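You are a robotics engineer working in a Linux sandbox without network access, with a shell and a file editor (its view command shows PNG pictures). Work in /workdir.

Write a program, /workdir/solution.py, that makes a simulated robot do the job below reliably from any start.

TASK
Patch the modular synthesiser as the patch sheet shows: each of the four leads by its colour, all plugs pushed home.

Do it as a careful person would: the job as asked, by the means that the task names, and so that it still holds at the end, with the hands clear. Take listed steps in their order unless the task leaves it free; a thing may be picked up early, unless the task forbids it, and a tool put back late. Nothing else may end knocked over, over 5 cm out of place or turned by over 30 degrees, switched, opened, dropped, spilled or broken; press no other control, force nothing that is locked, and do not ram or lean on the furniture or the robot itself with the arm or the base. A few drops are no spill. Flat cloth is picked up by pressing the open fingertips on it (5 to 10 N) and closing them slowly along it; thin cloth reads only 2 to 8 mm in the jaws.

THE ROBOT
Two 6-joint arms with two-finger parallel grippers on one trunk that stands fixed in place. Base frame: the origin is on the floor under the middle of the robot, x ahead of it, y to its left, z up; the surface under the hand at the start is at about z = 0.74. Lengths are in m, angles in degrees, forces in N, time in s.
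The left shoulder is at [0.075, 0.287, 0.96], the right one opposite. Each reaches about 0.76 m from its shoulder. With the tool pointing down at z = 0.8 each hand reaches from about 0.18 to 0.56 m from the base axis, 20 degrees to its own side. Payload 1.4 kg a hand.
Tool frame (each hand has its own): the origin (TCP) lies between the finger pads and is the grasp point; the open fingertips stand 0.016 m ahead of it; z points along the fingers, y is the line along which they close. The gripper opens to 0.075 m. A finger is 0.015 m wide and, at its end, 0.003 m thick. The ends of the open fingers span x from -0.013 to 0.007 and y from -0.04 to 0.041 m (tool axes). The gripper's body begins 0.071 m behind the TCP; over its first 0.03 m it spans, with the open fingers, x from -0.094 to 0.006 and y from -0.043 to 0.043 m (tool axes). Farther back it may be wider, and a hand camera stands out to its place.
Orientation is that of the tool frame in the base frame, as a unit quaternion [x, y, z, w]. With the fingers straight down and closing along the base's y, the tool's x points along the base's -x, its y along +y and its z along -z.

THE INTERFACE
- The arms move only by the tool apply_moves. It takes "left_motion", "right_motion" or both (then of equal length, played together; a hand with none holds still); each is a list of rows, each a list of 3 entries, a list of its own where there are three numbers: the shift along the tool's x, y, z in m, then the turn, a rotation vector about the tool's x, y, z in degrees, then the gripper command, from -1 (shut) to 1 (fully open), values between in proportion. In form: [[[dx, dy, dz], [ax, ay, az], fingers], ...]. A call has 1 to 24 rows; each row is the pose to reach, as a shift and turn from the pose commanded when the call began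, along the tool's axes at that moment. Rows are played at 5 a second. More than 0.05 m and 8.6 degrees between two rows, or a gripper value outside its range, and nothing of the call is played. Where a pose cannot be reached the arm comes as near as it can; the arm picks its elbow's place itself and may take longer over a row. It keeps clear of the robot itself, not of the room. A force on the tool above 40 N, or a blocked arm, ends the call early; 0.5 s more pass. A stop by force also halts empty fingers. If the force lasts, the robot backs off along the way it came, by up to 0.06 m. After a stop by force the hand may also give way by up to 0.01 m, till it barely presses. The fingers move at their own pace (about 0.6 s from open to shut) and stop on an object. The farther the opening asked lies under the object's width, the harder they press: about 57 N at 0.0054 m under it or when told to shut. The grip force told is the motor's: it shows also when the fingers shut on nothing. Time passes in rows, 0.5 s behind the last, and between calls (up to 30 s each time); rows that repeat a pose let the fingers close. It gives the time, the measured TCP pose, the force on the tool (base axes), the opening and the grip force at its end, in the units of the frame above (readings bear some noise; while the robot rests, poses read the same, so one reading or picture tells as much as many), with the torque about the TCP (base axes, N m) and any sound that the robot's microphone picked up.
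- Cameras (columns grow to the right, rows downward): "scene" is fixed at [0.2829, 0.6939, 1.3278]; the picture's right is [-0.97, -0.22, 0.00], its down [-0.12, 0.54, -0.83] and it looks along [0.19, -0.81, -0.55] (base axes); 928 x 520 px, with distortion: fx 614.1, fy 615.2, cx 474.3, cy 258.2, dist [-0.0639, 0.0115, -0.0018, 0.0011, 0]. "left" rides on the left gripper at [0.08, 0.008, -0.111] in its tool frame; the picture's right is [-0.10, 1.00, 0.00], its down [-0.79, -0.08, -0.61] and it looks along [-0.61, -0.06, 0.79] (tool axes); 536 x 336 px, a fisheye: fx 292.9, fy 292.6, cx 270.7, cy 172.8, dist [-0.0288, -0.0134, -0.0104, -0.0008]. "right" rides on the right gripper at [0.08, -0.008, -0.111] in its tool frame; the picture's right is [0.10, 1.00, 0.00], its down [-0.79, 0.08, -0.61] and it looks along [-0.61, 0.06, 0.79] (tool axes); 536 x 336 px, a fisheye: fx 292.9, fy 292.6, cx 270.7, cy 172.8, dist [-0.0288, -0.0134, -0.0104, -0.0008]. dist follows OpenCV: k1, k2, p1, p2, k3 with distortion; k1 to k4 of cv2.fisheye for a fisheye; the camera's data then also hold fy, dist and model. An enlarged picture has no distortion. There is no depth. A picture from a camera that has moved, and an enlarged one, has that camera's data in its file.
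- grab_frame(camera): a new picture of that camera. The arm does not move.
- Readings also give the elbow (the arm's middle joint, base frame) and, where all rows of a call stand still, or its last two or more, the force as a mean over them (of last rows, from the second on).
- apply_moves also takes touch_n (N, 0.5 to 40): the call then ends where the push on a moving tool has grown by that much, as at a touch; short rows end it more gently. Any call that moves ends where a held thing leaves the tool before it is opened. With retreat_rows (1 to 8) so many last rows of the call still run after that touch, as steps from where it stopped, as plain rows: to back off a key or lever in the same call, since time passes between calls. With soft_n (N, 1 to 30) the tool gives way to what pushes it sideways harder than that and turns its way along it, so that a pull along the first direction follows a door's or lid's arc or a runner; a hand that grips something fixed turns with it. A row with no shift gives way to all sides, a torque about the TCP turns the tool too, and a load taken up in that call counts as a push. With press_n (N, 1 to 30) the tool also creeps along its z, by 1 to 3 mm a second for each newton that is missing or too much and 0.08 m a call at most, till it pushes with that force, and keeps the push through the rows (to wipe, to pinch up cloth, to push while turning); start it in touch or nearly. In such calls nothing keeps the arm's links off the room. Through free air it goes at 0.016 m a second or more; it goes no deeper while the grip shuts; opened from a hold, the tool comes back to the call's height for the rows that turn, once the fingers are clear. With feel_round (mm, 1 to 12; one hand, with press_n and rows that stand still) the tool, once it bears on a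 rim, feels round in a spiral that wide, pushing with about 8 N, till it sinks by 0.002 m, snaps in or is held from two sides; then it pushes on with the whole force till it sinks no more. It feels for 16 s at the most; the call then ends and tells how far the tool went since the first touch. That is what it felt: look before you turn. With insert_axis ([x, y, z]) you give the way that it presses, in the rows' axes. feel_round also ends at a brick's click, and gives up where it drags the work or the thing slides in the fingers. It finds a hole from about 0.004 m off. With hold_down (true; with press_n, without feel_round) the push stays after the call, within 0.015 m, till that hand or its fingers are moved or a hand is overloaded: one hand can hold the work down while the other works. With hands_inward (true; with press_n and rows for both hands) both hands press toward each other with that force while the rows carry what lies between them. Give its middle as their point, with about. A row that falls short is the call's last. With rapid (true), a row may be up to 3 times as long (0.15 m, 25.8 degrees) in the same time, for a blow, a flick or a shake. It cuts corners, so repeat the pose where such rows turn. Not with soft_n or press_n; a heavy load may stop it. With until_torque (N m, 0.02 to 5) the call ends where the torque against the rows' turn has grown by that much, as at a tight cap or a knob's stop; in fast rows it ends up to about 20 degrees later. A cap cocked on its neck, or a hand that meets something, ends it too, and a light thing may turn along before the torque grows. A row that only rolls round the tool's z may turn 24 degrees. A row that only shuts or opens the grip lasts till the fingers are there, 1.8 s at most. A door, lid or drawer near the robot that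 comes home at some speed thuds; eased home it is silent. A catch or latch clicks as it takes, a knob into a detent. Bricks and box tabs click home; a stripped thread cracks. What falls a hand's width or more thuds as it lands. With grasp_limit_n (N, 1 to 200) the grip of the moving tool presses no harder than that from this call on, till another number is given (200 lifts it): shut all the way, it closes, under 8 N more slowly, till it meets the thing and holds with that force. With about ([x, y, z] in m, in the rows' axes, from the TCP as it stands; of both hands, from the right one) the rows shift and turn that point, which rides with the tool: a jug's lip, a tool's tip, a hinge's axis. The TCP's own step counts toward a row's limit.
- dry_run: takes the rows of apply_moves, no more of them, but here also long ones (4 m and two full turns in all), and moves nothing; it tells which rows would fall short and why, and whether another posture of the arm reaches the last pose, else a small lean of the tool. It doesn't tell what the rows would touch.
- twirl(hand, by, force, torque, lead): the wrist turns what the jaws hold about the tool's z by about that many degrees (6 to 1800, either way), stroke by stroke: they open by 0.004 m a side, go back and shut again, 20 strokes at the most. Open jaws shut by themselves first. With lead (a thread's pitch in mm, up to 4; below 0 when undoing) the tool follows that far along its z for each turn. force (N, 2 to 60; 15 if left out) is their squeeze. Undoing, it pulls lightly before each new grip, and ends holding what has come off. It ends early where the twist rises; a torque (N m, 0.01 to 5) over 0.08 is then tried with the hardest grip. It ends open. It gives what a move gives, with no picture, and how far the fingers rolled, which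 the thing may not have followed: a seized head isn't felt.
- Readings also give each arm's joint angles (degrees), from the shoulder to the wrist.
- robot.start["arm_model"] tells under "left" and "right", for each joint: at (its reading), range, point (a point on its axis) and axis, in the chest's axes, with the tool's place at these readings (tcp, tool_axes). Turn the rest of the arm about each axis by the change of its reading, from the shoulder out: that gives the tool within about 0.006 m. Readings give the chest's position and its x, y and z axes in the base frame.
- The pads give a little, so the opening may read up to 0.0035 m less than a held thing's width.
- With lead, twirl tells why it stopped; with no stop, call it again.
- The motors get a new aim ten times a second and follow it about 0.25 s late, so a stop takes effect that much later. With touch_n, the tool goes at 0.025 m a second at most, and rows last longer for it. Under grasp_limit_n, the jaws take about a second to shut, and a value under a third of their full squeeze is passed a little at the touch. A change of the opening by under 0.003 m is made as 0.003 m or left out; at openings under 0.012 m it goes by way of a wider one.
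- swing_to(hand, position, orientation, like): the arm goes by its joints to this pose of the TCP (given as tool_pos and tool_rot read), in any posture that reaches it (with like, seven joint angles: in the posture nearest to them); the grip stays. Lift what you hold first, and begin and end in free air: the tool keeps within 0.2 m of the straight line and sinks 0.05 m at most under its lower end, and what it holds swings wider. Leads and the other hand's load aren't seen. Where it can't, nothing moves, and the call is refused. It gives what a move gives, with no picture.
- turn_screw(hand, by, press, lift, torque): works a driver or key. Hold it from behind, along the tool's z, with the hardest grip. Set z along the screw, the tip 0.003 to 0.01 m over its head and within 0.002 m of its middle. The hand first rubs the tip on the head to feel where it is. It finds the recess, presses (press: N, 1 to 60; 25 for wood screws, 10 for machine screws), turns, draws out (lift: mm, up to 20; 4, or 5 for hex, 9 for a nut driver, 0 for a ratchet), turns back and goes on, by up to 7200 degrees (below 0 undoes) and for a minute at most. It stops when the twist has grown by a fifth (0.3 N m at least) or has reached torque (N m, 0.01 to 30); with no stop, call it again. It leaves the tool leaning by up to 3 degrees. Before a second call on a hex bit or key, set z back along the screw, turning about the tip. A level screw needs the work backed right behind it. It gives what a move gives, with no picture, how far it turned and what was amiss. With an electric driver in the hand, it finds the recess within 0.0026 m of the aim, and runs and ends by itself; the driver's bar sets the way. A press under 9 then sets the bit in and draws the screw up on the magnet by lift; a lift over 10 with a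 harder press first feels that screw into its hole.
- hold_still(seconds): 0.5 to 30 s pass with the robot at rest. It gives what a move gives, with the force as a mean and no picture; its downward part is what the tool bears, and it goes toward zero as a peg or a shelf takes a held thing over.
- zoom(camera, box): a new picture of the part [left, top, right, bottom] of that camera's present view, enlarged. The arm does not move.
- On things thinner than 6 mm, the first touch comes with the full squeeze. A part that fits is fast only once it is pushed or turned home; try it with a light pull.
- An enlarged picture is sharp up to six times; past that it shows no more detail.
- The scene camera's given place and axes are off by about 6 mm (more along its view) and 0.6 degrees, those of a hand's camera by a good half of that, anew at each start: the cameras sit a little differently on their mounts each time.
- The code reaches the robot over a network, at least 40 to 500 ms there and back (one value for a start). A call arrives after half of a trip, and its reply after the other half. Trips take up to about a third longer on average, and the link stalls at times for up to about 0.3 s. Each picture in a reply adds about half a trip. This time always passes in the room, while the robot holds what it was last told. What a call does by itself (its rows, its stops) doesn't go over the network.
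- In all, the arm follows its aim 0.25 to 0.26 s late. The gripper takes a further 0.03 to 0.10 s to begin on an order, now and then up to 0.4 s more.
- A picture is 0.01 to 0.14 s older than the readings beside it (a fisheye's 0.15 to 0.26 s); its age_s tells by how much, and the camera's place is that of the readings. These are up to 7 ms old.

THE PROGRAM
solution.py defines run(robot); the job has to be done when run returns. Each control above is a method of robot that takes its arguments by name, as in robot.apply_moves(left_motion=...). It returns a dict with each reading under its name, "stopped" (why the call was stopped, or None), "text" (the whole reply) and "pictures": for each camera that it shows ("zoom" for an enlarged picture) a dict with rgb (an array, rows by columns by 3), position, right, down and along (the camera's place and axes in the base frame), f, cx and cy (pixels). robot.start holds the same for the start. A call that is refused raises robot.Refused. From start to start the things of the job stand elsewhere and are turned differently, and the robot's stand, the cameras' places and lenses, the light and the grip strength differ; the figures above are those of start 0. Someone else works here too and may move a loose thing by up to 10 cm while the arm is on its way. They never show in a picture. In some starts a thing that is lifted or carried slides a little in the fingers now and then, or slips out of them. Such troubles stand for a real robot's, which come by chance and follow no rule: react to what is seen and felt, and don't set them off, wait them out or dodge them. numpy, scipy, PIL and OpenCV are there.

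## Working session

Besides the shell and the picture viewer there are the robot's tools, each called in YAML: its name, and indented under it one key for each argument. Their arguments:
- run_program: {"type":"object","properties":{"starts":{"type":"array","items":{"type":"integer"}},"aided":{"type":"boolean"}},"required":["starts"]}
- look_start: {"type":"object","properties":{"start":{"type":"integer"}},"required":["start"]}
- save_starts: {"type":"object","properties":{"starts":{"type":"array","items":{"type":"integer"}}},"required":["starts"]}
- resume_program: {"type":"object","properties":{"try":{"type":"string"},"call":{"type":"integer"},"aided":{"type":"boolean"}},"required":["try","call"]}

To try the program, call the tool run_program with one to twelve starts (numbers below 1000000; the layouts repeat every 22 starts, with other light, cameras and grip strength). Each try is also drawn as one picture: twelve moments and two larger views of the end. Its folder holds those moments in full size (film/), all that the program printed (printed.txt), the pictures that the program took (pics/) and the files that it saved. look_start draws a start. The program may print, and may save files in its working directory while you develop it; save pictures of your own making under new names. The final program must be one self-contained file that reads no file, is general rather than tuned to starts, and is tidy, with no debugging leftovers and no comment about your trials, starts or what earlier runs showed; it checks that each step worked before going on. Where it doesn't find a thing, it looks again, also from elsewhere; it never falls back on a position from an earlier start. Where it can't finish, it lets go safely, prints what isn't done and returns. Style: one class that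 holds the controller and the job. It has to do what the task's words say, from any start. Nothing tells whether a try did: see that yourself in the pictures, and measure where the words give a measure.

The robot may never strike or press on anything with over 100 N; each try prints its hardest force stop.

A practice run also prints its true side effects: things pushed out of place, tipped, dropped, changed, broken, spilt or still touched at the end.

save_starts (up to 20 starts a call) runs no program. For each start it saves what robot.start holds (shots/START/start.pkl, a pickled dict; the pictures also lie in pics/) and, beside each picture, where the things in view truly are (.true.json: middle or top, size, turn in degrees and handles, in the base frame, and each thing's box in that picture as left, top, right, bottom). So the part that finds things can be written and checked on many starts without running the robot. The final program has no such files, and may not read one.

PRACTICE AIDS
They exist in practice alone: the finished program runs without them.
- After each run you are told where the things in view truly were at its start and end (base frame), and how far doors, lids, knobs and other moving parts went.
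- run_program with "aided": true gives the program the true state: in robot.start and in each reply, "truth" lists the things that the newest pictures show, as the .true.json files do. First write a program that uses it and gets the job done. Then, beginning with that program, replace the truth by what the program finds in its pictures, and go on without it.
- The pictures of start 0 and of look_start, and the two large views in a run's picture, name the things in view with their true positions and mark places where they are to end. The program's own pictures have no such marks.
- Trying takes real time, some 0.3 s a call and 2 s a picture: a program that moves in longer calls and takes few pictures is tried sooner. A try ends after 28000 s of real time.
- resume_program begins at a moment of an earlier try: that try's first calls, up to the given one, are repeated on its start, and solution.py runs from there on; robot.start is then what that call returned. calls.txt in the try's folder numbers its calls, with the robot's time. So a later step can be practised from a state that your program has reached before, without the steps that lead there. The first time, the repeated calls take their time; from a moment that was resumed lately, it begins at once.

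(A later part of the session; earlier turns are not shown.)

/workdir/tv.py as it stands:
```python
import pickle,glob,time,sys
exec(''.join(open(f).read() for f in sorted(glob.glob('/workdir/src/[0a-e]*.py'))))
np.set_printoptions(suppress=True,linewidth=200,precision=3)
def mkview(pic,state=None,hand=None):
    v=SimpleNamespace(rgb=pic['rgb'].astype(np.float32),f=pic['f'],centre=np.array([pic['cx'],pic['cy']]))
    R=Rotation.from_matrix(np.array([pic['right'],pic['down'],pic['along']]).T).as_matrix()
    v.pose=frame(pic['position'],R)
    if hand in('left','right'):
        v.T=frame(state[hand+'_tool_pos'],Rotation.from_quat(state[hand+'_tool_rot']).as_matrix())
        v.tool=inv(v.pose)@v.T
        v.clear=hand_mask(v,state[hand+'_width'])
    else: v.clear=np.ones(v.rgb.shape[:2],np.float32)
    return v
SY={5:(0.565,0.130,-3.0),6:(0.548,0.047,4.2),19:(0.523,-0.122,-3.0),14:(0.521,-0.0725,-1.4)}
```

```bash
cd /workdir; cat src/b_panel.py src/c_plugs.py
```

```text
# ---------------------------------------------------------------- pictures

def camera_pose(picture):
    axes = np.transpose([picture["right"], picture["down"], picture["along"]])
    return frame(picture["position"], Rotation.from_matrix(axes).as_matrix())


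def project(view, points):
    """The pixels of points given in the camera's frame."""
    return points[..., :2] / np.maximum(points[..., 2:], 1e-3) * view.f + view.centre


def sample(image, pixels):
    """The image at an array of pixels, and which of them lie inside it."""
    flat = pixels.reshape(-1, 2).T[::-1]
    layers = [ndimage.map_coordinates(layer, flat, order=1, cval=np.nan) for layer in np.atleast_3d(image).transpose(2, 0, 1)]
    values = np.stack(layers, -1).reshape(*pixels.shape[:-1], len(layers))
    return np.nan_to_num(values), ~np.isnan(values[..., 0])


def opponents(rgb, colour_gain):
    """Brightness and two colour differences of an array of colours."""
    red, green, blue = np.moveaxis(np.asarray(rgb, np.float32), -1, 0)
    return np.stack([(red + green + blue) / 3, colour_gain * (red - blue), colour_gain * (green - (red + blue) / 2)], -1)


def fit_outline(view, pose, outline, find_edges, reaches, spread):
    """Move a pose in the camera's frame till its outline lies on the picture's edges.

    outline(pose) gives points and outward directions in the camera's frame, find_edges gives each point's
    distance to its edge in pixels (nan where there is none), and spread is how far the first pose may be off
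    along and about its own axes. Returns the pose and which points found their edge.
    """
    first = pose
    axes = np.kron(np.eye(2), first[:3, :3])
    prior = np.diag(1 / np.asarray(spread)) @ axes.T
    for reach in reaches:
        points, outward = outline(pose)
        pixels = project(view, points)
        along = project(view, points + 1e-5 * np.cross(outward[0], outward[1])) - pixels
        normals = unit(along[:, ::-1] * [1, -1])
        normals *= np.sign(np.sum(normals * (project(view, points + 1e-5 * outward[0]) - pixels), 1, keepdims=True))
        gaps = find_edges(pixels, normals, reach)
        seen = ~np.isnan(gaps)
        if seen.sum() < 12:
            return pose, np.zeros(len(gaps), bool)
        targets = (pixels + normals * np.nan_to_num(gaps)[:, None])[seen]

        def misses(trial):
            return np.sum((project(view, outline(trial)[0][seen]) - targets) * normals[seen], 1)

        for scale in np.geomspace(reach / 2, max(reach / 8, reaches[-1] / 4), 4):
            centre = first[:3, 3]
            miss = misses(pose)
            slopes = np.stack([misses(nudged(pose, step, centre)) - miss for step in 1e-6 * np.eye(6)], 1) / 1e-6
            weights = 1 / (1 + (miss / scale) ** 2) / (3 * scale)
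            rows = np.vstack([slopes * weights[:, None], prior])
            wanted = -np.r_[miss * weights, prior @ offset(pose, first, centre)]
            pose = nudged(pose, np.linalg.lstsq(rows, wanted, rcond=None)[0], centre)
    seen[seen] = np.abs(misses(pose)) < reaches[-1] / 2
    return pose, seen


def step_edges(view, pixels, normals, reach, steps, least):
    """How far along each normal the picture shows the expected colour step; nan where it shows none."""
    half = int(np.ceil(reach))
    span = np.arange(-half - 2, half + 3.0)
    side = normals[:, ::-1] * [1, -1]
    lines = pixels[:, None] + span[:, None] * normals[:, None]
    profile, inside = sample(view.rgb, np.stack([lines + k * side[:, None] for k in (-1, 0, 1)]))
    profile = opponents(profile.mean(0), 2)
    change = profile[:, 2:] - profile[:, :-2]
    expected = opponents(steps, 2)
    size = norm(expected, axis=1)
    response = np.sum(change * unit(expected)[:, None], 2)
    likeness = response / (norm(change, axis=2) + 1e-6)
    rating = np.minimum(response / size[:, None], 0.8) * (likeness > 0.8) * (1 - 0.4 * (span[1:-1] / (half + 1)) ** 2)
    peaks = (response[:, 1:-1] >= response[:, :-2]) & (response[:, 1:-1] >= response[:, 2:])
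    best = np.argmax(rating[:, 1:-1] * peaks, 1) + 1
    each = np.arange(len(best))
    before, at, after = (response[each, best + k] for k in (-1, 0, 1))
    gaps = span[best + 1] + 0.5 * (after - before) / np.maximum(2 * at - before - after, 1e-6)
    clear = sample(view.clear, pixels)[0][:, 0] > 0.5
    good = inside.all((0, 2)) & clear & peaks[each, best - 1] & (rating[each, best] > least)
    return np.where(good, gaps, np.nan)


# ---------------------------------------------------------------- the panel, and its drawing on the patch sheet

def module_colour(y):
    return MODULE_COLOURS[np.clip(((0.15 - np.asarray(y)) / MODULE_WIDTH).astype(int), 0, 4)]


def panel_edges(solid):
    """Points on the panel's printed edges, the directions across them, and the colour steps that way."""
    points, across, steps = [], [], []
    for x, y in grid(np.linspace(-0.062, 0.062, 32), [-0.09, -0.03, 0.03, 0.09]):
        points.append([x, y, 0])
        across.append([0, 1, 0])
        steps.append(module_colour(y + 0.01) - module_colour(y - 0.01))
    for y in np.arange(-0.1475, 0.15, 0.005):
        for x in [-PANEL_DEPTH / 2] if solid else [-PANEL_DEPTH / 2, PANEL_DEPTH / 2]:
            points.append([x, y, 0])
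            across.append([np.sign(x), 0, 0])
            steps.append((CASE_COLOUR if solid else PAPER_COLOUR) - module_colour(y))
    discs = [(place, RING_RADIUS, RING_COLOUR, 20) for place in JACKS.values()]
    discs += [([x, y + side, 0], 0.0025, SCREW_COLOUR, 8) for x, y, side in grid([-0.0612, 0.0612], [0.06, -0.12], [-0.022, 0.022])]
    for place, radius, colour, count in discs:
        for angle in np.arange(count) * 2 * np.pi / count:
            across.append([np.cos(angle), np.sin(angle), 0])
            points.append(place + radius * np.array(across[-1]))
            steps.append(module_colour(place[1]) - colour)
    return np.array(points), np.array(across, float), np.array(steps, float)


def panel_patches(solid):
    """Points on and around the panel with their colours, for a rough match."""
    ys = (0.06 * np.arange(-2, 3)[:, None] + [-0.023, -0.008, 0.008, 0.023]).ravel()
    top = grid([-0.057, -0.035, -0.003, 0.005, 0.04], ys, [0])
    parts = [(top, module_colour(top[:, 1]))]
    knobs = grid([KNOB_X - 0.004, KNOB_X + 0.004], (0.06 * np.arange(-2, 3)[:, None] + [-0.004, 0.004]).ravel(), [0])
    if solid:
        parts += [(grid([-0.065], ys, [-0.008, -0.04]), CASE_COLOUR),
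                  (grid(np.linspace(-0.06, 0.06, 6), [-0.157, 0.157], [0.002]), CHEEK_COLOUR)]
    else:
        parts += [(knobs, CASE_COLOUR), (grid([-0.069, 0.069], ys, [0]), PAPER_COLOUR)]
    return np.vstack([p for p, _ in parts]), np.vstack([np.broadcast_to(c, p.shape) for p, c in parts])


def likeness_to_panel(view, poses, solid):
    """How well the picture's colours match the panel at each of many poses in the camera's frame."""
    points, colours = panel_patches(solid)
    model = opponents(colours, 2.5)
    image = opponents(cv2.GaussianBlur(view.rgb, (0, 0), 2), 2.5)
    scores = []
    for chunk in np.array_split(poses, len(poses) // 1000 + 1):
        pixels = project(view, points @ chunk[:, :3, :3].transpose(0, 2, 1) + chunk[:, None, :3, 3])
        kept = np.clip(pixels, 0, np.array(image.shape[1::-1]) - 1)
        column, row = np.moveaxis(np.rint(kept).astype(int), -1, 0)
        weight = ((kept == pixels).all(-1) * view.clear[row, column])[..., None]
        count = weight.sum(1, keepdims=True) + 1e-6
        found, wanted = ((values - (values * weight).sum(1, keepdims=True) / count) * weight for values in (image[row, column], model))
        match = (found * wanted).sum((1, 2)) / np.sqrt(((found ** 2).sum((1, 2)) + 1e3) * ((wanted ** 2).sum((1, 2)) + 1e3))
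        scores.append(match * np.minimum(count[:, 0, 0] / len(points), 0.7) ** 0.25)
    return np.concatenate(scores)


def scattered(pose, spread, count, random):
    """Poses strewn about one: shifted along its own axes, and turned about the camera."""
    poses = np.tile(pose, (count, 1, 1))
    steps = random.normal(size=(count, 9)) * np.repeat(spread, 3)
    steps[0] = 0
    own, seen = (Rotation.from_rotvec(steps[:, k:k + 3]).as_matrix() for k in (3, 6))
    poses[:, :3, :3] = seen @ pose[:3, :3] @ own
    poses[:, :3, 3] = (seen @ (pose[:3, 3] + steps[:, :3])[..., None])[..., 0]
    return poses


def fit_panel(view, pose, solid, reaches):
    """The panel's exact pose in the camera's frame from a near one, with the number of jack rings that confirm it."""
    points, across, steps = panel_edges(solid)

    def outline(trial):
        return placed(trial, points), (across @ trial[:3, :3].T, trial[:3, 2])

    def find_edges(pixels, normals, reach):
        ring = np.arange(len(points)) >= len(points) - 20 * len(JACKS) - 64
        gaps = step_edges(view, pixels, normals, reach, steps, 0.15)
        return np.where(ring & (reach > 8), np.nan, gaps)

    pose, seen = fit_outline(view, pose, outline, find_edges, reaches, [0.02] * 3 + [0.1] * 3)
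    rings = seen[-20 * len(JACKS) - 64:-64].reshape(-1, 20).sum(1)
    return pose, int((rings >= 10).sum()), int(seen.sum())


def match_panel(view, guesses, solid, doubt=1.0):
    """The panel's pose in the camera's frame, sought about the likeliest of the guesses; None if it isn't seen."""
    random = np.random.default_rng(0)
    scores = likeness_to_panel(view, guesses, solid)
    best, best_count = None, 0
    for _ in range(4):
        pose = guesses[np.argmax(scores)]
        scores = np.where(norm(guesses[:, :3, 3] - pose[:3, 3], axis=1) < 0.03, -1, scores)
        for scale in doubt * np.array([1, 1, 0.6, 0.4, 0.25, 0.15]):
            poses = scattered(pose, scale * np.array([0.005, 0.025, 0.03]), 600, random)
            pose = poses[np.argmax(likeness_to_panel(view, poses, solid))]
        pose, rings, count = fit_panel(view, pose, solid, (16, 12, 8, 5, 3, 2))
        if (rings >= 3 or count >= 250) and count > best_count:
            best, best_count = pose, count
        if rings >= 5 or count >= 300:
            break
    return best


def read_sheet(view, drawing):
    """The two jacks that the sheet's drawing marks with each colour; None unless all of them show."""
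    places = np.array(list(JACKS.values()))
    dots = places[:, None] + grid(*[[-0.003, 0, 0.003]] * 2, [0])
    colours = sample(view.rgb, project(view, placed(drawing, dots)))[0]
    patch = {colour: [name for name, share in zip(JACKS, (tint_of(colours, colour) > 0.4).mean(1)) if share > 0.7]
             for colour in COLOURS}
    return patch if all(len(names) == 2 for names in patch.values()) else None


def hand_mask(view, width):
    """1 where a hand camera's picture is not covered by its own gripper."""
    clear = np.ones(view.rgb.shape[:2], np.float32)
    finger = np.array([[0.008, -0.002, 0.018], [-0.014, -0.002, 0.018], [0.008, 0.005, 0.018], [0.008, -0.002, -0.07],
                       [0.008, 0.034, -0.06], [-0.094, -0.002, -0.07], [-0.094, 0.02, -0.07]]) + [0, width / 2, 0]
    for part in (finger, finger * [1, -1, 1], grid([0.012, -0.094], [-0.06, 0.06], [-0.068, -0.12])):
        pixels = project(view, placed(view.tool, part))
        cv2.fillConvexPoly(clear, cv2.convexHull(np.clip(pixels, -9999, 9999).astype(np.int32)), 0)
    return clear




# ---------------------------------------------------------------- the fingers

def finger_edges(width):
    """Points on the outline of the two fingertips as their camera sees them, the directions out of it and across both."""
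    outer = [[0.005, 0.00333 + 0.178 * (FINGERTIP - z), z, 0, 1, 0.178, 1, 0, 0] for z in np.linspace(0.001, 0.015, 20)]
    inner = [[x, 0, FINGERTIP, 0, -1, 0, 0, 0, 1] for x in np.linspace(-0.005, 0.004, 16)]
    end = [[0.006, y, FINGERTIP + 0.0003, 0, 0, 1, 1, 0, 0] for y in np.linspace(0.0012, 0.002, 4)]
    one = np.array(outer + inner + end) + np.eye(9)[1] * width / 2
    return np.split(np.vstack([one, one * np.tile([1, -1, 1], 3)]), 3, axis=1)


def fit_fingers(view, width):
    """The tool's pose in its camera's frame, from the open fingertips; None if they don't stand out."""
    points, outward, across = finger_edges(width)
    grey = cv2.GaussianBlur(view.rgb.mean(2), (0, 0), 1.5)
    shifts = grid(*[np.arange(-0.012, 0.0121, 0.0005)] * 2, [-0.006, -0.003, 0, 0.003, 0.006])
    inside, outside = (sample(grey, project(view, placed(view.tool, points + gap * outward) + shifts[:, None]))[0][..., 0]
                       for gap in (-0.0007, 0.0007))
    best = shifts[np.argmax(np.clip((outside - inside) / (outside + inside + 10), -0.1, 0.15).sum(1))]

    def outline(trial):
        return placed(trial, points), (outward @ trial[:3, :3].T, across @ trial[:3, :3].T)

    def find_edges(pixels, normals, reach):
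        return falling_edges(-np.log(grey + 10), pixels, normals, reach, 0.06)

    pose, seen = fit_outline(view, shifted(view.tool, best), outline, find_edges, (6, 4, 3, 2), [0.01] * 3 + [0.015] * 3)
    return pose if seen.mean() > 0.7 else None


# ---------------------------------------------------------------- the plugs

def tint_of(rgb, colour):
    """About 1 where a picture has a lead's colour, and under a half elsewhere."""
    red, green, blue = np.moveaxis((rgb + 3) / (rgb.sum(-1, keepdims=True) + 9), -1, 0)
    if colour == "red":
        return (red - green - 0.03) / 0.34
    if colour == "yellow":
        return (np.minimum(red, green) - blue - 0.09) / 0.2
    if colour == "green":
        return (green - np.maximum(red + 0.075, blue)) / 0.19
    return (blue - green) / 0.28


def falling_edges(field, pixels, normals, reach, least):
    """How far along each normal a field falls most steeply; nan where it hardly falls."""
    half = int(np.ceil(reach))
    span = np.arange(-half - 2, half + 3.0)
    lines = pixels[:, None] + span[:, None] * normals[:, None]
    profile, inside = sample(field, np.stack([lines + k * normals[:, None, ::-1] * [1, -1] for k in (-1, 0, 1)]))
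    profile = profile.mean(0)[..., 0]
    fall = profile[:, :-2] - profile[:, 2:]
    best = np.argmax(fall[:, 1:-1], 1) + 1
    before, at, after = (fall[np.arange(len(best)), best + k] for k in (-1, 0, 1))
    gaps = span[best + 1] + 0.5 * (after - before) / np.maximum(2 * at - before - after, 1e-6)
    return np.where(inside.all((0, 2)) & (at > least) & (at >= np.maximum(before, after)), gaps, np.nan)


def on_table(view, pixels, height):
    """Where the rays through these pixels come down to a height over the table."""
    rays = np.c_[(pixels - view.centre) / view.f, np.ones(len(pixels))] @ view.pose[:3, :3].T
    reach = (view.pose[2, 3] - TABLE_Z - height) / np.maximum(-rays[:, 2:], 1e-3)
    return view.pose[:3, 3] + reach * rays


def plug_outline(pose):
    """A plug's coloured outline as a camera at the origin sees it. The pose's x runs from the barrel's face to the cable."""
    axis, face = pose[:3, 0], pose[:3, 3]
    toward = unit((face @ axis) * axis - face)
    sideways = np.cross(axis, toward)
    along, radius, slope = np.tile(PLUG_SIDES, (2, 1)).T[..., None]
    cosine = np.clip((slope * (face @ axis + along) + radius) / -(face @ toward), -0.95, 0.95)
    radial = cosine * toward + np.sqrt(1 - cosine ** 2) * np.repeat([1, -1], len(PLUG_SIDES))[:, None] * sideways
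    normals = unit(radial + slope * axis)
    points = face + along * axis + radius * radial
    rim_along, rim_radius, rim_side, rim_way = np.vstack([PLUG_RIMS, PLUG_RIMS * [1, 1, -1, 1]]).T[..., None]
    near = np.sign(rim_way * (face @ axis + rim_along))
    rim_radial = rim_side / rim_radius * sideways + near * np.sqrt(1 - (rim_side / rim_radius) ** 2) * toward
    return (np.vstack([points, face + rim_along * axis + rim_radius * rim_radial]),
            (np.vstack([normals, rim_way * axis]), np.vstack([points, rim_radial])))


def fit_plug(view, tint, pose, spread):
    """A plug's exact pose in the camera's frame from a near one, and the share of its outline that confirms it."""
    slides = np.linspace(-2.5, 2.5, 41)[:, None, None] * spread[0] * np.array([1, 0, 0])
    barrel, before = (sample(np.clip(tint, 0, 0.7), project(view, placed(pose, grid(stretch, [-0.002, 0, 0.002], [0]) + slides)))[0].mean((1, 2))
                      for stretch in (np.linspace(0.001, 0.008, 8), np.linspace(-0.008, -0.001, 8)))
    pose = pose @ frame(slides[np.argmax(barrel - before - 2 * np.abs(slides[:, 0, 0])), 0])
    field = tint * view.rgb.sum(2)
    level = np.median(sample(field, project(view, placed(pose, grid(np.linspace(0.003, 0.023, 9), [0], [0]))))[0])

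    def find_edges(pixels, normals, reach):
        return falling_edges(field, pixels, normals, reach, 0.08 * max(level, 40))

    reaches = np.maximum(np.array([0.003, 0.0015, 0.0008, 0.0005]) * view.f / pose[2, 3], 3)
    pose, seen = fit_outline(view, pose, plug_outline, find_edges, reaches, spread)
    return pose, seen.mean()


def lying_plugs(view, colour):
    """The poses, in the base frame, of the plugs of a colour that lie on the table in a view; the clearest first."""
    tint = tint_of(view.rgb, colour)
    marked = np.clip(2 * tint - 0.5, 0, 1) * view.clear
    cells = on_table(view, np.argwhere(marked > 0.5)[:, ::-1], BARREL_RADIUS)
    cells = np.unique(np.round(cells[(np.abs(cells[:, :2] - [0.38, 0]) < [0.25, 0.6]).all(1)] / 0.002), axis=0) * 0.002
    cells[:, 2] = TABLE_Z + BARREL_RADIUS

    def marks(points):
        return sample(marked, project(view, placed(inv(view.pose), points)))[0][..., 0]

    cells = cells[marks(cells[:, None] + grid(*[[-0.0025, 0, 0.0025]] * 2, [0])).mean(1) > 0.75][:2000]
    parts = [(grid(np.linspace(-0.011, 0.011, 6), [-0.0033, 0, 0.0033], [0]), 1.0),
             (grid(np.linspace(-0.010, 0.010, 4), [-0.0085, 0.0085], [0]), -0.6),
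             (grid([-0.016, -0.02], [-0.003, 0, 0.003], [0]), -0.5),
             (grid([0.016, 0.02, 0.024], [0], [0]), 0.3),
             (grid([0.017, 0.021], [-0.0055, 0.0055], [0]), -0.3)]
    headings = np.arange(0, 360, 10)
    scores = np.array([sum(weight * marks(cells[:, None] + placed(flat_frame(0, heading), points)).mean(1)
                           for points, weight in parts) for heading in headings])
    plugs = []
    while scores.size and scores.max() > 0.9:
        heading, cell = np.unravel_index(np.argmax(scores), scores.shape)
        scores[:, norm(cells - cells[cell], axis=1) < 0.011] = 0
        guess = inv(view.pose) @ flat_frame(cells[cell], headings[heading]) @ frame([-BARREL_LENGTH / 2, 0, 0])
        pose, share = fit_plug(view, tint, guess, [0.003, 0.01, 0.006, 1e-4, 0.15, 0.3])
        whole = sample(view.clear, project(view, placed(pose, [[-0.008, 0, 0], [0.036, 0, 0]])))[0].min() > 0.5
        pose = view.pose @ pose
        if share > 0.7 and whole and all(norm(middle_of(pose) - middle_of(other)) > 0.008 for other in plugs):
            plugs.append(pose)
    return plugs


def middle_of(plug):
    return placed(plug, [BARREL_LENGTH / 2, 0, 0])


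def clutter_map(views, colour):
    """For each cell of the table map: 0 where the views show bare table or this lead, up to 1 where something else lies."""
    cells = grid(*(np.arange(count) * MAP_CELL for count in MAP_SHAPE), [0]) + MAP_CORNER
    seen, bare, taken = np.zeros((3, len(cells)), bool)
    for view in views:
        pixels = project(view, placed(inv(view.pose), cells))
        shown = sample(view.clear, pixels)[0][:, 0] > 0.5
        rgb = sample(cv2.GaussianBlur(view.rgb, (0, 0), 2), pixels)[0]
        middle = shown & (np.abs(cells[:, :2] - [0.33, 0]) < [0.07, 0.2]).all(1)
        if middle.sum() < 100:
            continue
        ratio = np.log((rgb + 5) / (np.median(rgb[middle], 0) + 5))
        leads = {name: sample(cv2.dilate(tint_of(view.rgb, name), np.ones((7, 7))), pixels)[0][:, 0] > 0.55 for name in COLOURS}
        bare |= shown & (leads.pop(colour) | (np.ptp(ratio, axis=1) < 0.13) & (np.abs(ratio.mean(1)) < 0.6))
        taken |= shown & np.any(list(leads.values()), 0)
        seen |= shown
    other = ndimage.binary_opening((seen & ~bare).reshape(MAP_SHAPE), np.ones((3, 3)))
    return np.maximum(other | taken.reshape(MAP_SHAPE), 0.2 * ~seen.reshape(MAP_SHAPE))


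def clutter_about(clutter, plug):
    """How much lies where tilted fingers go down on a plug at this pose."""
    room = grid(np.arange(-0.028, 0.09, MAP_CELL), np.arange(-0.028, 0.03, MAP_CELL), [0])
    weights = np.where(room[:, 0] < 0.05, 1, 0.3) * np.where(np.abs(room[:, 1]) < 0.021, 1, 0.3)
    cells = np.clip(np.rint((placed(plug, room) - MAP_CORNER)[:, :2] / MAP_CELL).astype(int), 0, np.array(MAP_SHAPE) - 1)
    return weights @ clutter[cells[:, 0], cells[:, 1]]
```

```bash
cd /workdir; cat src/d_arms.py; cat devlog.py; cat ed.py tr.sh rv.py
```

```text
# ---------------------------------------------------------------- the arms

def tool_pose(position, yaw, pitch, roll=0):
    """A tool pose. With no yaw and pitch the fingers point down; a pitch above 0 points them away from the robot."""
    return frame(position, Rotation.from_euler("ZYX", [yaw, -pitch, roll], degrees=True).as_matrix() * [-1, 1, -1])


def tool_angles(pose):
    return Rotation.from_matrix(pose[:3, :3] * [-1, 1, -1]).as_euler("ZYX", degrees=True) * [1, -1, 1]


def way_between(first, last, count):
    """So many evenly spaced tool poses after the first, up to the last."""
    ends = [np.r_[pose[:3, 3], tool_angles(pose)] for pose in (first, last)]
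    return [tool_pose(row[:3], *row[3:]) for row in np.linspace(*ends, count + 1)[1:]]


def rows_between(first, last, pace):
    yaw, pitch, roll = np.abs(tool_angles(last) - tool_angles(first))
    return int(max(norm(last[:3, 3] - first[:3, 3]) / pace, (np.hypot(yaw, pitch) + roll) / 7)) + 1


def arm_chain(model, chest):
    """An arm's moving joints in the base frame."""
    used = norm(model["axis"], axis=1) > 0.5
    tool = frame(model["tcp"], Rotation.from_matrix(np.transpose(model["tool_axes"])).as_matrix())
    return SimpleNamespace(used=used, at=np.radians(model["at"])[used], limits=np.radians(model["range"])[used].T, tool=chest @ tool,
                           points=placed(chest, model["point"])[used], axes=unit(np.array(model["axis"])[used]) @ chest[:3, :3].T)


def forward(arm, angles):
    """The tool's pose at these joint angles, and how it moves with each of them."""
    pose, points, axes = np.eye(4), [], []
    for point, axis, angle in zip(arm.points, arm.axes, angles - arm.at):
        points.append(placed(pose, point))
        axes.append(pose[:3, :3] @ axis)
        rotation = turn(axis * angle)
        pose = pose @ frame(point - rotation @ point, rotation)
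    pose = pose @ arm.tool
    return pose, np.hstack([np.cross(axes, pose[:3, 3] - points), axes]).T


def solve(arm, goal):
    """The joint angles that put the tool at a pose, whatever their limits."""
    angles = arm.at
    for _ in range(25):
        pose, slopes = forward(arm, angles)
        miss = offset(goal, pose, pose[:3, 3])
        if norm(miss) < 1e-5:
            break
        step = slopes.T @ np.linalg.solve(slopes @ slopes.T + 1e-5 * np.eye(6), miss)
        angles = angles + step * min(1, 0.5 / np.abs(step).max())
    return angles


def joint_change(arm, angles, change):
    """How the tool is carried when the joints turn on from these angles."""
    return forward(arm, angles + change)[0] @ inv(forward(arm, angles)[0])


def within_limits(arm, angles):
    return (angles > arm.limits[0] + 0.03).all() and (angles < arm.limits[1] - 0.03).all()


def eased(arm, pose):
    """The pose, with the fingers pitched away from the robot as far as the wrist's stop demands."""
    yaw, pitch, roll = tool_angles(pose)
    for tilt in range(0, 30, 2):
        trial = tool_pose(pose[:3, 3], yaw, pitch + tilt, roll)
        if solve(arm, trial)[3] < arm.limits[1, 3] - 0.025:
            return trial
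    return pose


def hand_points(arm, angles):
    """Points that outline a hand: fingers, body, camera, and the wrist with its motor."""
    pose, slopes = forward(arm, angles)
    fingers = np.linspace(grid([-0.007, 0.006], [-0.02, 0.02], [FINGERTIP]), grid([-0.094, 0.006], [-0.04, 0.04], [-0.07]), 7)
    hand = np.vstack([fingers.reshape(-1, 3), grid([-0.094, -0.044, 0.006], [-0.055, 0, 0.055], [-0.075, -0.11]),
                      grid([0.066, 0.094], [-0.022, 0.022], [-0.1, -0.13]), grid([-0.075, -0.013], [-0.02, 0.02], [-0.16, -0.2])])
    across, along = slopes[3:, 3:5].T
    motor = [0.031 * (np.cos(angle) * across + np.sin(angle) * np.cross(along, across)) - distance * along
             for angle, distance in grid(np.radians(np.arange(0, 360, 30)), [0.05, 0.072, 0.093])]
    return np.vstack([placed(pose, hand), placed(pose, [-0.044, 0, -0.166]) + motor])


def pinch_pose(plug, yaw, pitch, along):
    """The tool pose whose fingertips rest on the table either side of a lying plug, so far along its barrel."""
    place = placed(plug, [along, 0, 0])
    place[2] = ground_of(plug) + 0.0063 * abs(np.sin(np.radians(pitch)))
    return tool_pose(place, (yaw + 180) % 360 - 180, pitch) @ frame([0, 0, -FINGERTIP])


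def ground_of(plug):
    """The height of the lowest point of a lying plug's barrel."""
    return placed(plug, [[0, 0, 0], [BARREL_LENGTH, 0, 0]])[:, 2].min() - BARREL_RADIUS


def fingertip_height(tool):
    return placed(tool, [[0.006, 0, FINGERTIP], [-0.0065, 0, FINGERTIP]])[:, 2].min()


def centred(tool, plug):
    """The pose in the tool's frame that a lying plug takes when fingers that rest on the table shut on it."""
    gap = ground_of(plug) - fingertip_height(tool)
    plug = inv(tool) @ raised(plug, -gap if abs(gap) < 0.004 else 0)
    axis, side = unit(plug[:3, 0] * [1, 0, 1]), np.array([0, np.sign(plug[1, 1]), 0])
    return frame(middle_of(plug) * [1, 0, 1] - axis * BARREL_LENGTH / 2, np.transpose([axis, side, np.cross(axis, side)]))


def raised(pose, height):
    return shifted(pose, [0, 0, height])


# ================================================================ development logging (not in the final file)
import time as _time, pickle as _pickle, functools as _ft, traceback as _tb
np.set_printoptions(suppress=True, linewidth=220, precision=1)
_LOG = open("trace.txt", "w"); _VIEWS = []; _S = SimpleNamespace(n=0, depth=0, truth={}, t0=_time.time())
def _p(*a):
    print("%3d" % _S.n, " " * _S.depth, *a, file=_LOG, flush=True)
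def _fmt(v):
    if isinstance(v, np.ndarray) and v.shape == (4, 4): return "<%s h%.0f>" % (v[:3, 3] * 1e3, heading_of(v))
    if isinstance(v, np.ndarray): return str(v * 1e3) if v.size < 7 else "arr"
    if isinstance(v, (list, tuple)): return "[" + ",".join(_fmt(k) for k in v[:4]) + "]"
    if isinstance(v, float): return "%.4f" % v
    if isinstance(v, (str, bool, int, np.bool_)) or v is None: return str(v)
    return getattr(v, "__name__", "_")
class _Robot:
    def __init__(s, r): s.r = r; s.start = r.start; s.Refused = r.Refused
    def __getattr__(s, name):
        def call(**kw):
            _S.n += 1; t = _time.time(); m = getattr(s.r, name)(**kw)
            if m.get("truth") is not None: _S.truth = m["truth"]
            if name == "dry_run" and "short" in m["text"]: _p("dry", m["text"][:200])
            if name == "apply_moves":
                hs = [h for h in SIDES if h + "_motion" in kw]
                extra = [l for l in m["text"].split("\n") if not l.startswith(("time", "left_", "right_", "chest", "left joints", "right joints"))]
                _p("mv", "t%.0f r%.1f" % (m["time"], _time.time() - t), len(kw[hs[0] + "_motion"]), *["%s %s %s F%s w%.1f" % (h[0], np.array(m[h + "_tool_pos"]) * 1e3,
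                   tool_angles(frame(0, Rotation.from_quat(m[h + "_tool_rot"]).as_matrix())), np.array(m[h + "_force"]), m[h + "_width"] * 1e3) for h in hs], m["stopped"] or "", extra or "")
            return m
        return call
def _wrap(name, after=None):
    f = getattr(Patcher, name)
    @_ft.wraps(f)
    def g(self, *a, **k):
        if after is None: _p(">", name, *map(_fmt, a))
        _S.depth += 1
        try: r = f(self, *a, **k)
        except Exception as e:
            _S.depth -= 1; _p("!", name, repr(e)); raise
        _S.depth -= 1
        if after: after(self, r, *a)
        elif r is not None: _p("<", name, _fmt(r))
        return r
    setattr(Patcher, name, g)
def _true_plug(colour, near):
    c = [t for t in _S.truth if t["name"] == colour + " patch plug"]
    return min(c, key=lambda t: norm(t["centre"] - near)) if c else None
def _look(self, v, hand, box):
    _VIEWS.append(dict(n=_S.n, hand=hand, f=v.f, centre=v.centre, pose=v.pose, tool=v.tool, width=self.reading[hand + "_width"], held=self.held.get(hand), panel=self.panel, truth=_S.truth, colour=getattr(_S, "colour", None)))
def _held(self, hand):
    H = self.held[hand]
    return "tip in tool %s axis %.1f %.1f" % (placed(H, [-PIN_LENGTH, 0, 0]) * 1e3, np.degrees(np.arctan2(-H[2, 0], -H[0, 0])), np.degrees(np.arcsin(H[1, 0])))
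def _inspect(self, r, hand, colour, *a):
    _S.colour = colour; _p("inspect", r, _held(self, hand))
def _sight(self, r, hand, *a):
    out = ""
    if hand in self.held:
        out = "pitch %.1f " % np.degrees(np.arcsin((inv(self.panel) @ self.pose(hand) @ self.held[hand])[0, 0])) + "tip %s" % (self.tip(hand) * 1e3)
        cen = placed(self.pose(hand) @ self.held[hand], [0.01, 0, 0]); t = _true_plug(getattr(_S, "colour", ""), cen)
        if t: out += " true plug %s tilt %s" % (np.array(t["centre"]) * 1e3, t["tilt"])
    _p("sight", r, _fmt(self.panel), out)
def _near(self, r, hand, colour, *a):
    t = r is not None and _true_plug(colour, middle_of(r))
    _p("plug_near", _fmt(r), "err %s %.0f tilt %.1f true %.0f" % ((placed(r, [0.01, 0, 0]) - t["centre"]) * 1e3, (heading_of(r) - t["yaw"] + 90) % 360 - 180, np.degrees(np.arcsin(r[2, 0])), 90 - t["tilt"]) if t else "")
def _explain(self, r, s):
    _p("explain", r, len(s), {h: np.degrees(e) for h, e in self.joint_error.items()}, {h: (self.mount[h][:3, 3] - self.told_mount[h][:3, 3]) * 1e3 for h in SIDES}, _fmt(self.panel))
_wrap("look", _look); _wrap("inspect", _inspect); _wrap("sight_panel", _sight); _wrap("plug_near", _near); _wrap("explain", _explain)
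for _n in [n for n in vars(Patcher) if not n.startswith("_") and n not in ("look inspect sight_panel plug_near explain read_pose angles correction pose as_command reaches play move adjust grip station park first_grasp free_hands track_panel plugging_grasp carrying_grasp upright tip run make_way rows allows waiting".split())]: _wrap(_n)
_run = run
def run(robot):
    try: _run(_Robot(robot))
    except Exception as e: _p(_tb.format_exc()[-600:] if not isinstance(e, RuntimeError) else ""); print("FAILED", repr(e))
    finally:
        _pickle.dump(_VIEWS, open("views.pkl", "wb")); print("calls", _S.n, "real %.0f" % (_time.time() - _S.t0))
import glob
def sub(old,new,count=1):
    hits=[f for f in glob.glob('/workdir/src/*.py')+['/workdir/devlog.py'] if old in open(f).read()]
    assert len(hits)==1,(hits,old)
    s=open(hits[0]).read(); assert s.count(old)==count,(s.count(old),old)
    open(hits[0],'w').write(s.replace(old,new))
def method(name,new):
    """replace a whole function or method"""
    import re
    for f in glob.glob('/workdir/src/*.py'):
        s=open(f).read()
        m=re.search(r'^( *)def %s\(.*?(?=^\1def |^\1# ---|^def |^class |^# ---|\Z)'%name,s,re.S|re.M)
        if m:
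            gap=m.group(0)[len(m.group(0).rstrip('\n')):]
            open(f,'w').write(s[:m.start()]+(new.strip('\n')+gap if new.strip() else '')+s[m.end():]); return
    assert 0,name
#!/bin/bash
# tr.sh RUN from to [width]
awk -v a=${2:-0} -v b=${3:-99999} '$1+0>=a && $1+0<=b' $(ls -d /workdir/runs/$1* | tail -1)/trace.txt | sed 's/hand out of reach, approached as far as the arm can/OOR/; s/  */ /g; s/\[ /[/g; s/ \]/]/g' | cut -c1-${4:-260}
# load the views of a run, in order, with their images
exec(open('/workdir/tv.py').read())
import json
def run_dir(run): return sorted(glob.glob(f'/workdir/runs/{run}*'))[-1]
def views(run):
    d=run_dir(run); V=pickle.load(open(d+'/views.pkl','rb'))
    fs=sorted(glob.glob(d+'/pics/*_zoom.png'),key=lambda f:int(f.split('/')[-1].split('_')[0]))
    assert len(fs)==len(V),(len(fs),len(V))
    out={}
    for m,f in zip(V,fs):
        m['file']=f; out[m['n']]=SimpleNamespace(**m)
    return out
def load(v):
    v.rgb=cv2.imread(v.file)[...,::-1].astype(np.float32); v.clear=hand_mask(v,v.width); return v
def show(ims,cols=3,w=520):
    ims=[cv2.resize(np.ascontiguousarray(np.clip(i,0,255).astype(np.uint8)),(w,w*i.shape[0]//i.shape[1]),interpolation=cv2.INTER_AREA) for i in ims]
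    while len(ims)%cols: ims.append(ims[0]*0)
    cv2.imwrite('/workdir/view/m.png',np.vstack([np.hstack(ims[i:i+cols]) for i in range(0,len(ims),cols)])[...,::-1])
def label(im,t):
    im=np.ascontiguousarray(np.clip(im,0,255).astype(np.uint8)); cv2.putText(im,str(t),(4,22),0,0.7,(255,0,255),2); return im
def dots(im,px,c=(0,255,255),r=1):
    for x in np.atleast_2d(px): cv2.circle(im,tuple(np.rint(np.clip(x,-9999,9999)).astype(int)),r,c,-1)
if __name__=='__main__' and sys.argv[0].endswith('rv.py'):
    V=views(sys.argv[1]); ns=[]
    for a in sys.argv[4:]:
        lo,hi=map(int,a.split('-')) if '-' in a else (int(a),int(a)); ns+=[n for n in V if lo<=n<=hi]
    show([label(load(V[n]).rgb,f'{n} {V[n].hand}') for n in ns],int(sys.argv[2]),int(sys.argv[3])); print(ns)
```

```bash
cd /workdir; sed -n 1,330p src/e_job.py
```

```text
# ---------------------------------------------------------------- the job

class Patcher:
    """Patches the synthesiser. Each hand takes one end of a lead off the table, and they plug in by turns.

    Poses are true poses in the base frame; only commands and readings are in the arms' own, slightly wrong terms.
    A step that fails raises RuntimeError.
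    """

    def __init__(self, robot):
        self.robot = robot
        self.reading = start = robot.start
        chest = frame(start["chest position"], Rotation.from_matrix(np.transpose(start["chest axes"])).as_matrix())
        self.arms = {hand: arm_chain(start["arm_model"][hand], chest) for hand in SIDES}
        self.command = {hand: self.read_pose(hand) for hand in SIDES}
        self.opening = {hand: FULL_WIDTH for hand in SIDES}
        self.joint_error = {hand: np.zeros(6) for hand in SIDES}
        self.told_mount = {hand: inv(camera_pose(start["pictures"][hand])) @ self.read_pose(hand) for hand in SIDES}
        self.mount = dict(self.told_mount)
        self.held = {}
        self.panel = None
        self.patch = {}

    # ------------------------------------------------------------ moving

    def read_pose(self, hand):
        return frame(self.reading[hand + "_tool_pos"], Rotation.from_quat(self.reading[hand + "_tool_rot"]).as_matrix())

    def angles(self, hand):
        return np.radians(self.reading[hand + "_joint angles"])[self.arms[hand].used]

    def correction(self, hand):
        return joint_change(self.arms[hand], self.angles(hand), self.joint_error[hand])

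    def pose(self, hand):
        return self.correction(hand) @ self.read_pose(hand)

    def as_command(self, hand, pose, force=(0, 0, 0)):
        """The command that brings the tool to a pose and has its fingertips press with a force there."""
        angles = solve(self.arms[hand], pose)
        slopes = forward(self.arms[hand], angles)[1]
        torques = slopes.T @ np.r_[force, np.cross(FINGERTIP * pose[:3, 2], force)]
        return joint_change(self.arms[hand], angles, torques / STIFFNESS - self.joint_error[hand]) @ pose

    def reaches(self, hand, pose):
        """Whether the hand can take this pose, clear of the synthesiser and of the robot's bench."""
        arm = self.arms[hand]
        angles = solve(arm, pose)
        if norm(forward(arm, angles)[0] - pose) > 1e-3 or not within_limits(arm, angles - self.joint_error[hand]):
            return False
        points = hand_points(arm, angles)
        on_bench = (points[:, 0] < BENCH_EDGE + 0.01) & (points[:, 2] < BENCH_TOP + 0.01)
        x, y, z = placed(inv(self.panel), points).T
        on_synth = (np.abs(y) < 0.174) & (np.abs(x) < 0.079) & (z < np.where(x < 0, 0.009, 0.024))
        return not (on_bench.any() or on_synth.any())

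    def rows(self, hand, commands):
        grip = 2 * self.opening[hand] / FULL_WIDTH - 1
        return [[step[:3, 3].tolist(), np.degrees(turn_vector(step[:3, :3])).tolist(), grip]
                for step in inv(self.command[hand]) @ np.array(commands)]

    def allows(self, paths):
        """Whether the robot lets its hands take these poses together, clear of each other and of its body."""
        motions = {hand + "_motion": self.rows(hand, [eased(self.arms[hand], self.as_command(hand, pose)) for pose in path])
                   for hand, path in paths.items()}
        return "fall short" not in self.robot.dry_run(**motions)["text"]

    def play(self, commands, rests=1, pace=0.035, **options):
        """Send the hands through their lists of commands, in step, and see that no plug was lost on the way."""
        ways = {hand: [self.command[hand]] for hand in commands}
        for goals in zip(*commands.values()):
            count = max(rows_between(way[-1], goal, pace) for way, goal in zip(ways.values(), goals))
            for way, goal in zip(ways.values(), goals):
                way += way_between(way[-1], goal, count)
        ways = {hand: [eased(self.arms[hand], row) for row in way[1:] + way[-1:] * rests] for hand, way in ways.items()}
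        while any(ways.values()):
            motions = {hand + "_motion": self.rows(hand, way[:24]) for hand, way in ways.items()}
            self.reading = self.robot.apply_moves(**motions, **options)
            cut_short = self.reading["stopped"] or "out of reach" in self.reading["text"]
            for hand, way in ways.items():
                self.command[hand] = self.read_pose(hand) if cut_short else way[:24][-1]
                del way[:len(way) if cut_short else 24]
        for hand in list(self.held):
            if self.reading[hand + "_width"] < 0.006:
                del self.held[hand]
                raise RuntimeError(f"the plug slipped out of the {hand} hand")

    def move(self, paths, pace=0.035):
        """Lead the hands through their lists of poses in free air, and see that they arrive."""
        self.play({hand: [self.as_command(hand, pose) for pose in path] for hand, path in paths.items()}, pace=pace)
        for hand, path in paths.items():
            if norm(self.pose(hand)[:3, 3] - path[-1][:3, 3]) > 0.02:
                self.command[hand] = self.read_pose(hand)
                raise RuntimeError(f"the {hand} hand did not get where it was sent")

    def adjust(self, hand, goal):
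        """Make a short move from where the hand has got to, which also takes out what it trails."""
        self.play({hand: [self.as_command(hand, goal) @ inv(self.read_pose(hand)) @ self.command[hand]]}, pace=0.008)

    def grip(self, hand, opening):
        self.opening[hand] = opening
        self.play({hand: [self.command[hand]]})
        return self.reading[hand + "_width"]

    def station(self, hand, x, y, z, yaw, pitch):
        """A pose given for the left hand, or its mirror image for the right."""
        return tool_pose([x, SIDES[hand] * y, z], SIDES[hand] * yaw, pitch)

    def park(self, hand, away_from=0.0):
        """Take a free hand up and out to its side, clear of where the other one is to work."""
        if hand not in self.held:
            self.opening[hand] = FULL_WIDTH
            self.move({hand: [self.station(hand, 0.31, np.clip(SIDES[hand] * away_from + 0.27, 0.24, 0.5), 0.97, 0, -3)]})

    def free_hands(self):
        return [hand for hand in SIDES if hand not in self.held]

    # ------------------------------------------------------------ looking

    def look(self, hand, box):
        picture = self.robot.zoom(camera=hand, box=box)["pictures"]["zoom"]
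        read = camera_pose(picture) @ self.told_mount[hand]
        view = SimpleNamespace(rgb=picture["rgb"].astype(np.float32), f=picture["f"], centre=np.array([picture["cx"], picture["cy"]]),
                               pose=self.correction(hand) @ read @ inv(self.mount[hand]), tool=self.mount[hand], read=read)
        view.clear = hand_mask(view, self.reading[hand + "_width"])
        return view

    def track_panel(self, view):
        """The panel's pose in a view's camera frame, sought about where it was; None if it isn't there."""
        guess = inv(view.pose) @ self.panel
        pose, rings, _ = fit_panel(view, guess, True, (12, 8, 5, 3, 2))
        if rings >= 3:
            return pose
        return match_panel(view, scattered(guess, [0.004, 0.02, 0.03], 1500, np.random.default_rng(0)), True)

    def find_panel(self):
        """Search the table for the synthesiser with the free hands."""
        guesses = np.array([flat_frame([x, y, PANEL_Z], heading) for x, y, heading in
                            grid(np.arange(0.4, 0.68, 0.012), np.arange(-0.3, 0.31, 0.012), np.arange(-24, 25, 8))])
        for station in ((0.39, 0.12, 1.0, -10, 25), (0.4, 0.18, 0.98, -5, 35), (0.34, 0.1, 1.03, -20, 20)):
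            self.move({hand: [self.station(hand, *station)] for hand in self.free_hands()})
            for hand in self.free_hands():
                view = self.look(hand, WIDE_BOX)
                pose = match_panel(view, inv(view.pose) @ guesses, True)
                if pose is not None:
                    self.panel = levelled(view.pose @ pose)
                    return
        raise RuntimeError("the synthesiser is not to be seen")

    def calibrate_cameras(self):
        """Find where each hand's camera sits, from the fingertips that it sees."""
        wanting = list(SIDES)
        for station in ((0.3, 0.16, 0.97, 0, -10), (0.3, 0.1, 0.92, 0, -10), (0.33, 0.2, 0.92, 10, -15), (0.38, 0.2, 1.03, 0, 60)):
            self.move({hand: [self.station(hand, *station)] for hand in SIDES})
            for hand in list(wanting):
                mount = fit_fingers(self.look(hand, FINGER_BOX), self.reading[hand + "_width"])
                if mount is not None:
                    self.mount[hand] = mount
                    wanting.remove(hand)
            if not wanting:
                return
        raise RuntimeError("a camera does not show its fingertips")

    def calibrate_arms(self):
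        """Find how far each joint stands from its reading, by looking at the panel from several postures."""
        for _ in range(3):
            self.find_panel()
            sightings = []
            for station in ((-0.2, 0.1, 0.17, -10, 8), (-0.1, 0.09, 0.12, -15, 25), (-0.075, 0.085, 0.07, -20, 52), (-0.15, 0.1, 0.17, -5, 42)):
                self.move({hand: [self.panel @ self.station(hand, *station)] for hand in SIDES})
                for hand in SIDES:
                    view = self.look(hand, WIDE_BOX)
                    pose = self.track_panel(view)
                    if pose is not None:
                        sightings.append((hand, self.angles(hand), view.read, pose))
            if all(sum(sighting[0] == hand for sighting in sightings) >= 3 for hand in SIDES) and self.explain(sightings):
                return
        raise RuntimeError("the views of the panel do not agree")

    def explain(self, sightings):
        """Take the joint errors, camera tilts and panel pose that explain the sightings, if any do."""
        spread = np.r_[np.tile([0.035] * 6 + [0.008] * 3, 2), 0.03, 0.03, 0.1]

        def unpack(values):
            *arms, (x, y, heading) = np.split(values * spread, [9, 18])
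            tips = {hand: placed(mount, [0, 0, FINGERTIP]) for hand, mount in self.mount.items()}
            return ({hand: arm[:6] for hand, arm in zip(SIDES, arms)},
                    {hand: nudged(self.mount[hand], np.r_[0, 0, 0, arm[6:]], tips[hand]) for hand, arm in zip(SIDES, arms)},
                    nudged(self.panel, [x, y, 0, 0, 0, heading], self.panel[:3, 3]))

        def misses(values):
            errors, mounts, panel = unpack(values)
            seen = [joint_change(self.arms[hand], angles, errors[hand]) @ read @ inv(mounts[hand]) @ pose
                    for hand, angles, read, pose in sightings]
            return np.r_[np.ravel([offset(pose, panel, panel[:3, 3]) / np.repeat([0.0007, 0.004], 3) for pose in seen]), values]

        fit = least_squares(misses, np.zeros(len(spread)), loss="soft_l1", f_scale=2)
        if np.abs(fit.fun).mean() > 2:
            return False
        self.joint_error, self.mount, self.panel = unpack(fit.x)
        return True

    def read_patch(self):
        """Read off the sheet which two jacks each lead joins."""
        tilt = frame(0, turn([0, -np.radians(60), 0]))
        guesses = np.array([flat_frame(self.panel[:3, 3] + [x, y, z], heading) @ tilt for x, y, z, heading in
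                            grid([0.07, 0.11, 0.15, 0.19], np.arange(-0.2, 0.21, 0.012), np.arange(0.06, 0.21, 0.012), [-15, 0, 15])])
        for station in ((-0.14, 0.09, 0.23, -10, 58), (-0.15, 0.14, 0.2, -15, 66), (-0.17, 0.09, 0.25, 0, 52)):
            self.move({hand: [self.panel @ self.station(hand, *station)] for hand in SIDES})
            for hand in SIDES:
                view = self.look(hand, WIDE_BOX)
                drawing = match_panel(view, inv(view.pose) @ guesses, False, 2.0)
                patch = drawing is not None and read_sheet(view, drawing)
                if patch:
                    self.patch = {colour: dict(zip(SIDES, sorted((JACKS[name] for name in names), key=lambda jack: -jack[1])))
                                  for colour, names in patch.items()}
                    return
        raise RuntimeError("the patch sheet could not be read")

    def survey(self, colour, count):
        """Look over the table with the free hands till so many loose plugs of a colour show. Gives them and the clutter map."""
        views, plugs = [], []
        known = [self.pose(hand) @ plug for hand, plug in self.held.items()]
        least = max([0.19 - SIDES[hand] * self.pose(hand)[1, 3] for hand in self.held], default=0)
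        for x, y, *rest in ((0.33, 0.12, 1.0, 0, -2), (0.38, 0.2, 0.97, 0, 8), (0.33, 0.3, 0.98, 0, -2), (0.38, 0.09, 0.96, -10, 12),
                            (0.43, 0.28, 0.97, 0, 25), (0.29, 0.1, 0.93, 0, -12)):
            self.move({hand: [self.station(hand, x, max(y, least), *rest)] for hand in self.free_hands()})
            for hand in self.free_hands():
                views.append(self.look(hand, WIDE_BOX))
                for plug in lying_plugs(views[-1], colour):
                    if all(norm(middle_of(plug) - middle_of(other)) > 0.012 for other in plugs + known):
                        plugs.append(plug)
            if len(plugs) >= count:
                return plugs, clutter_map(views, colour)
        raise RuntimeError(f"a {colour} plug is not to be seen on the table")

    def plug_near(self, hand, colour, plug, box):
        """A fresh look at a plug that lies under the hand; None if it is gone."""
        plugs = lying_plugs(self.look(hand, box), colour)
        nearest = min(plugs, key=lambda other: norm(middle_of(other) - middle_of(plug)), default=None)
        return nearest if plugs and norm(middle_of(nearest) - middle_of(plug)) < 0.04 else None

    def inspect(self, hand, colour, spread):
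        """Measure how the plug sits between the fingers."""
        view = self.look(hand, PLUG_BOX)
        pose, share = fit_plug(view, tint_of(view.rgb, colour), view.tool @ self.held[hand], spread)
        if share > 0.4:
            self.held[hand] = inv(view.tool) @ pose
        return share > 0.4

    # ------------------------------------------------------------ taking a lead off the table

    def first_grasp(self, hand, grasps):
        """The first of these grasps that the hand can go down on; None if there is none."""
        for grasp in grasps:
            if self.reaches(hand, grasp) and self.reaches(hand, raised(grasp, 0.03)) \
                    and self.allows({hand: [raised(grasp, 0.07), raised(grasp, 0.035), shifted(grasp, [0, -SIDES[hand] * 0.003, 0])]}):
                return grasp
        return None

    def plugging_grasp(self, hand, plug):
        """The tilted grasp from which a lying plug can be stood in a jack."""
        return self.first_grasp(hand, (pinch_pose(plug, heading_of(plug), pitch, GRIP_PLACE) for pitch in PICK_PITCHES))

    def carrying_grasp(self, hand, plug):
        """An upright grasp of a lying plug. Where room is short, the fingers may swing the plug round as they shut."""
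        return self.first_grasp(hand, (pinch_pose(plug, heading_of(plug) + flip + SIDES[hand] * twist, pitch, BARREL_LENGTH / 2)
                                       for flip, twist, pitch in grid([0, 180], [0, 15, 30], [0, -12, 12, -24, 24, 36])))

    def pick(self, hand, colour, plug, grasp_of):
        """Go down on a lying plug and grip it. False, with the hand raised, if it isn't there or doesn't come right."""
        self.opening[hand] = 0.06
        grasp = grasp_of(hand, plug)
        if grasp is None:
            return False
        over = tool_pose([*grasp[:2, 3], grasp[2, 3] + 0.07], *tool_angles(grasp))
        self.move({hand: [shifted(over, [0, SIDES[hand] * 0.02, 0.04]), raised(grasp, 0.04)]})
        for height, box in ((0.014, PANEL_BOX), (-0.003, PLUG_BOX)):
            plug = self.plug_near(hand, colour, plug, box)
            grasp = None if plug is None else grasp_of(hand, plug)
            if grasp is None:
                self.move({hand: [raised(self.pose(hand), 0.03)]})
                return False
            self.opening[hand] = PICK_WIDTH + 0.02 * abs(plug[:3, 0] @ grasp[:3, 1])
            self.adjust(hand, raised(grasp, height))
        return self.shut_on(hand, colour, plug)

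    def shut_on(self, hand, colour, plug):
        """Grip the plug that lies between the fingers. False, with the hand raised, if it doesn't come right."""
        if 0.008 < self.grip(hand, 0) < 0.0115:
            self.held[hand] = centred(self.pose(hand), plug)
            if self.inspect(hand, colour, [0.003, 0.0004, 0.0003, 1e-4, 0.006, 0.01]):
                return True
            del self.held[hand]
        self.leave_plug(hand)
        return False

    def leave_plug(self, hand):
        self.grip(hand, PICK_WIDTH)
        self.move({hand: [raised(self.pose(hand), 0.05)]})

    def free_spot(self, hand, clutter):
        """The best place to lay a plug for this hand's tilted grasp."""
        places = grid(np.arange(0.23, 0.4, 0.01), np.arange(0, 0.21, 0.01), [0, 15, 30])
        spots = [flat_frame([x, SIDES[hand] * y, TABLE_Z + BARREL_RADIUS], SIDES[hand] * heading) for x, y, heading in places]
        costs = [0.5 * clutter_about(clutter, spot) for spot in spots] + (((places - [0.26, 0.08, 15]) / [0.04, 0.07, 20]) ** 2).sum(1)
        for index in np.argsort(costs):
            spot = spots[index]
            if all(self.reaches(hand, raised(pinch_pose(spot, heading_of(spot), PICK_PITCHES[1], along), height))
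                   for along, height in ((0, 0), (0.018, 0), (0.018, 0.03))):
                return spot
        raise RuntimeError("there is no room to lay a plug")

    def set_down(self, hand, spot):
        """Carry the held plug to a spot, turned as near to the spot's heading as the wrist allows, and rest it there."""
        here = self.pose(hand)
        plug = here @ self.held[hand]
        yaw, pitch, _ = tool_angles(here)
        pitch += np.degrees(np.arcsin(plug[2, 0])) * np.sign(self.held[hand][0, 0])
        swing = (heading_of(spot) - heading_of(plug) + 180) % 360 - 180
        for share, ahead, easing in grid([1, 0.75, 0.5, 0.25, 0], [0, 0.02, 0.05], [0, 0.35, 0.7]):
            tool = tool_pose(0, (yaw + share * swing + 180) % 360 - 180, pitch * (1 - easing))
            tool = shifted(tool, middle_of(spot) + [ahead, 0, 0] - middle_of(tool @ self.held[hand]))
            tool = raised(tool, TABLE_Z - min(ground_of(tool @ self.held[hand]), fingertip_height(tool)))
            if self.reaches(hand, tool) and self.reaches(hand, raised(tool, 0.04)):
                break
        else:
            tool = here
```

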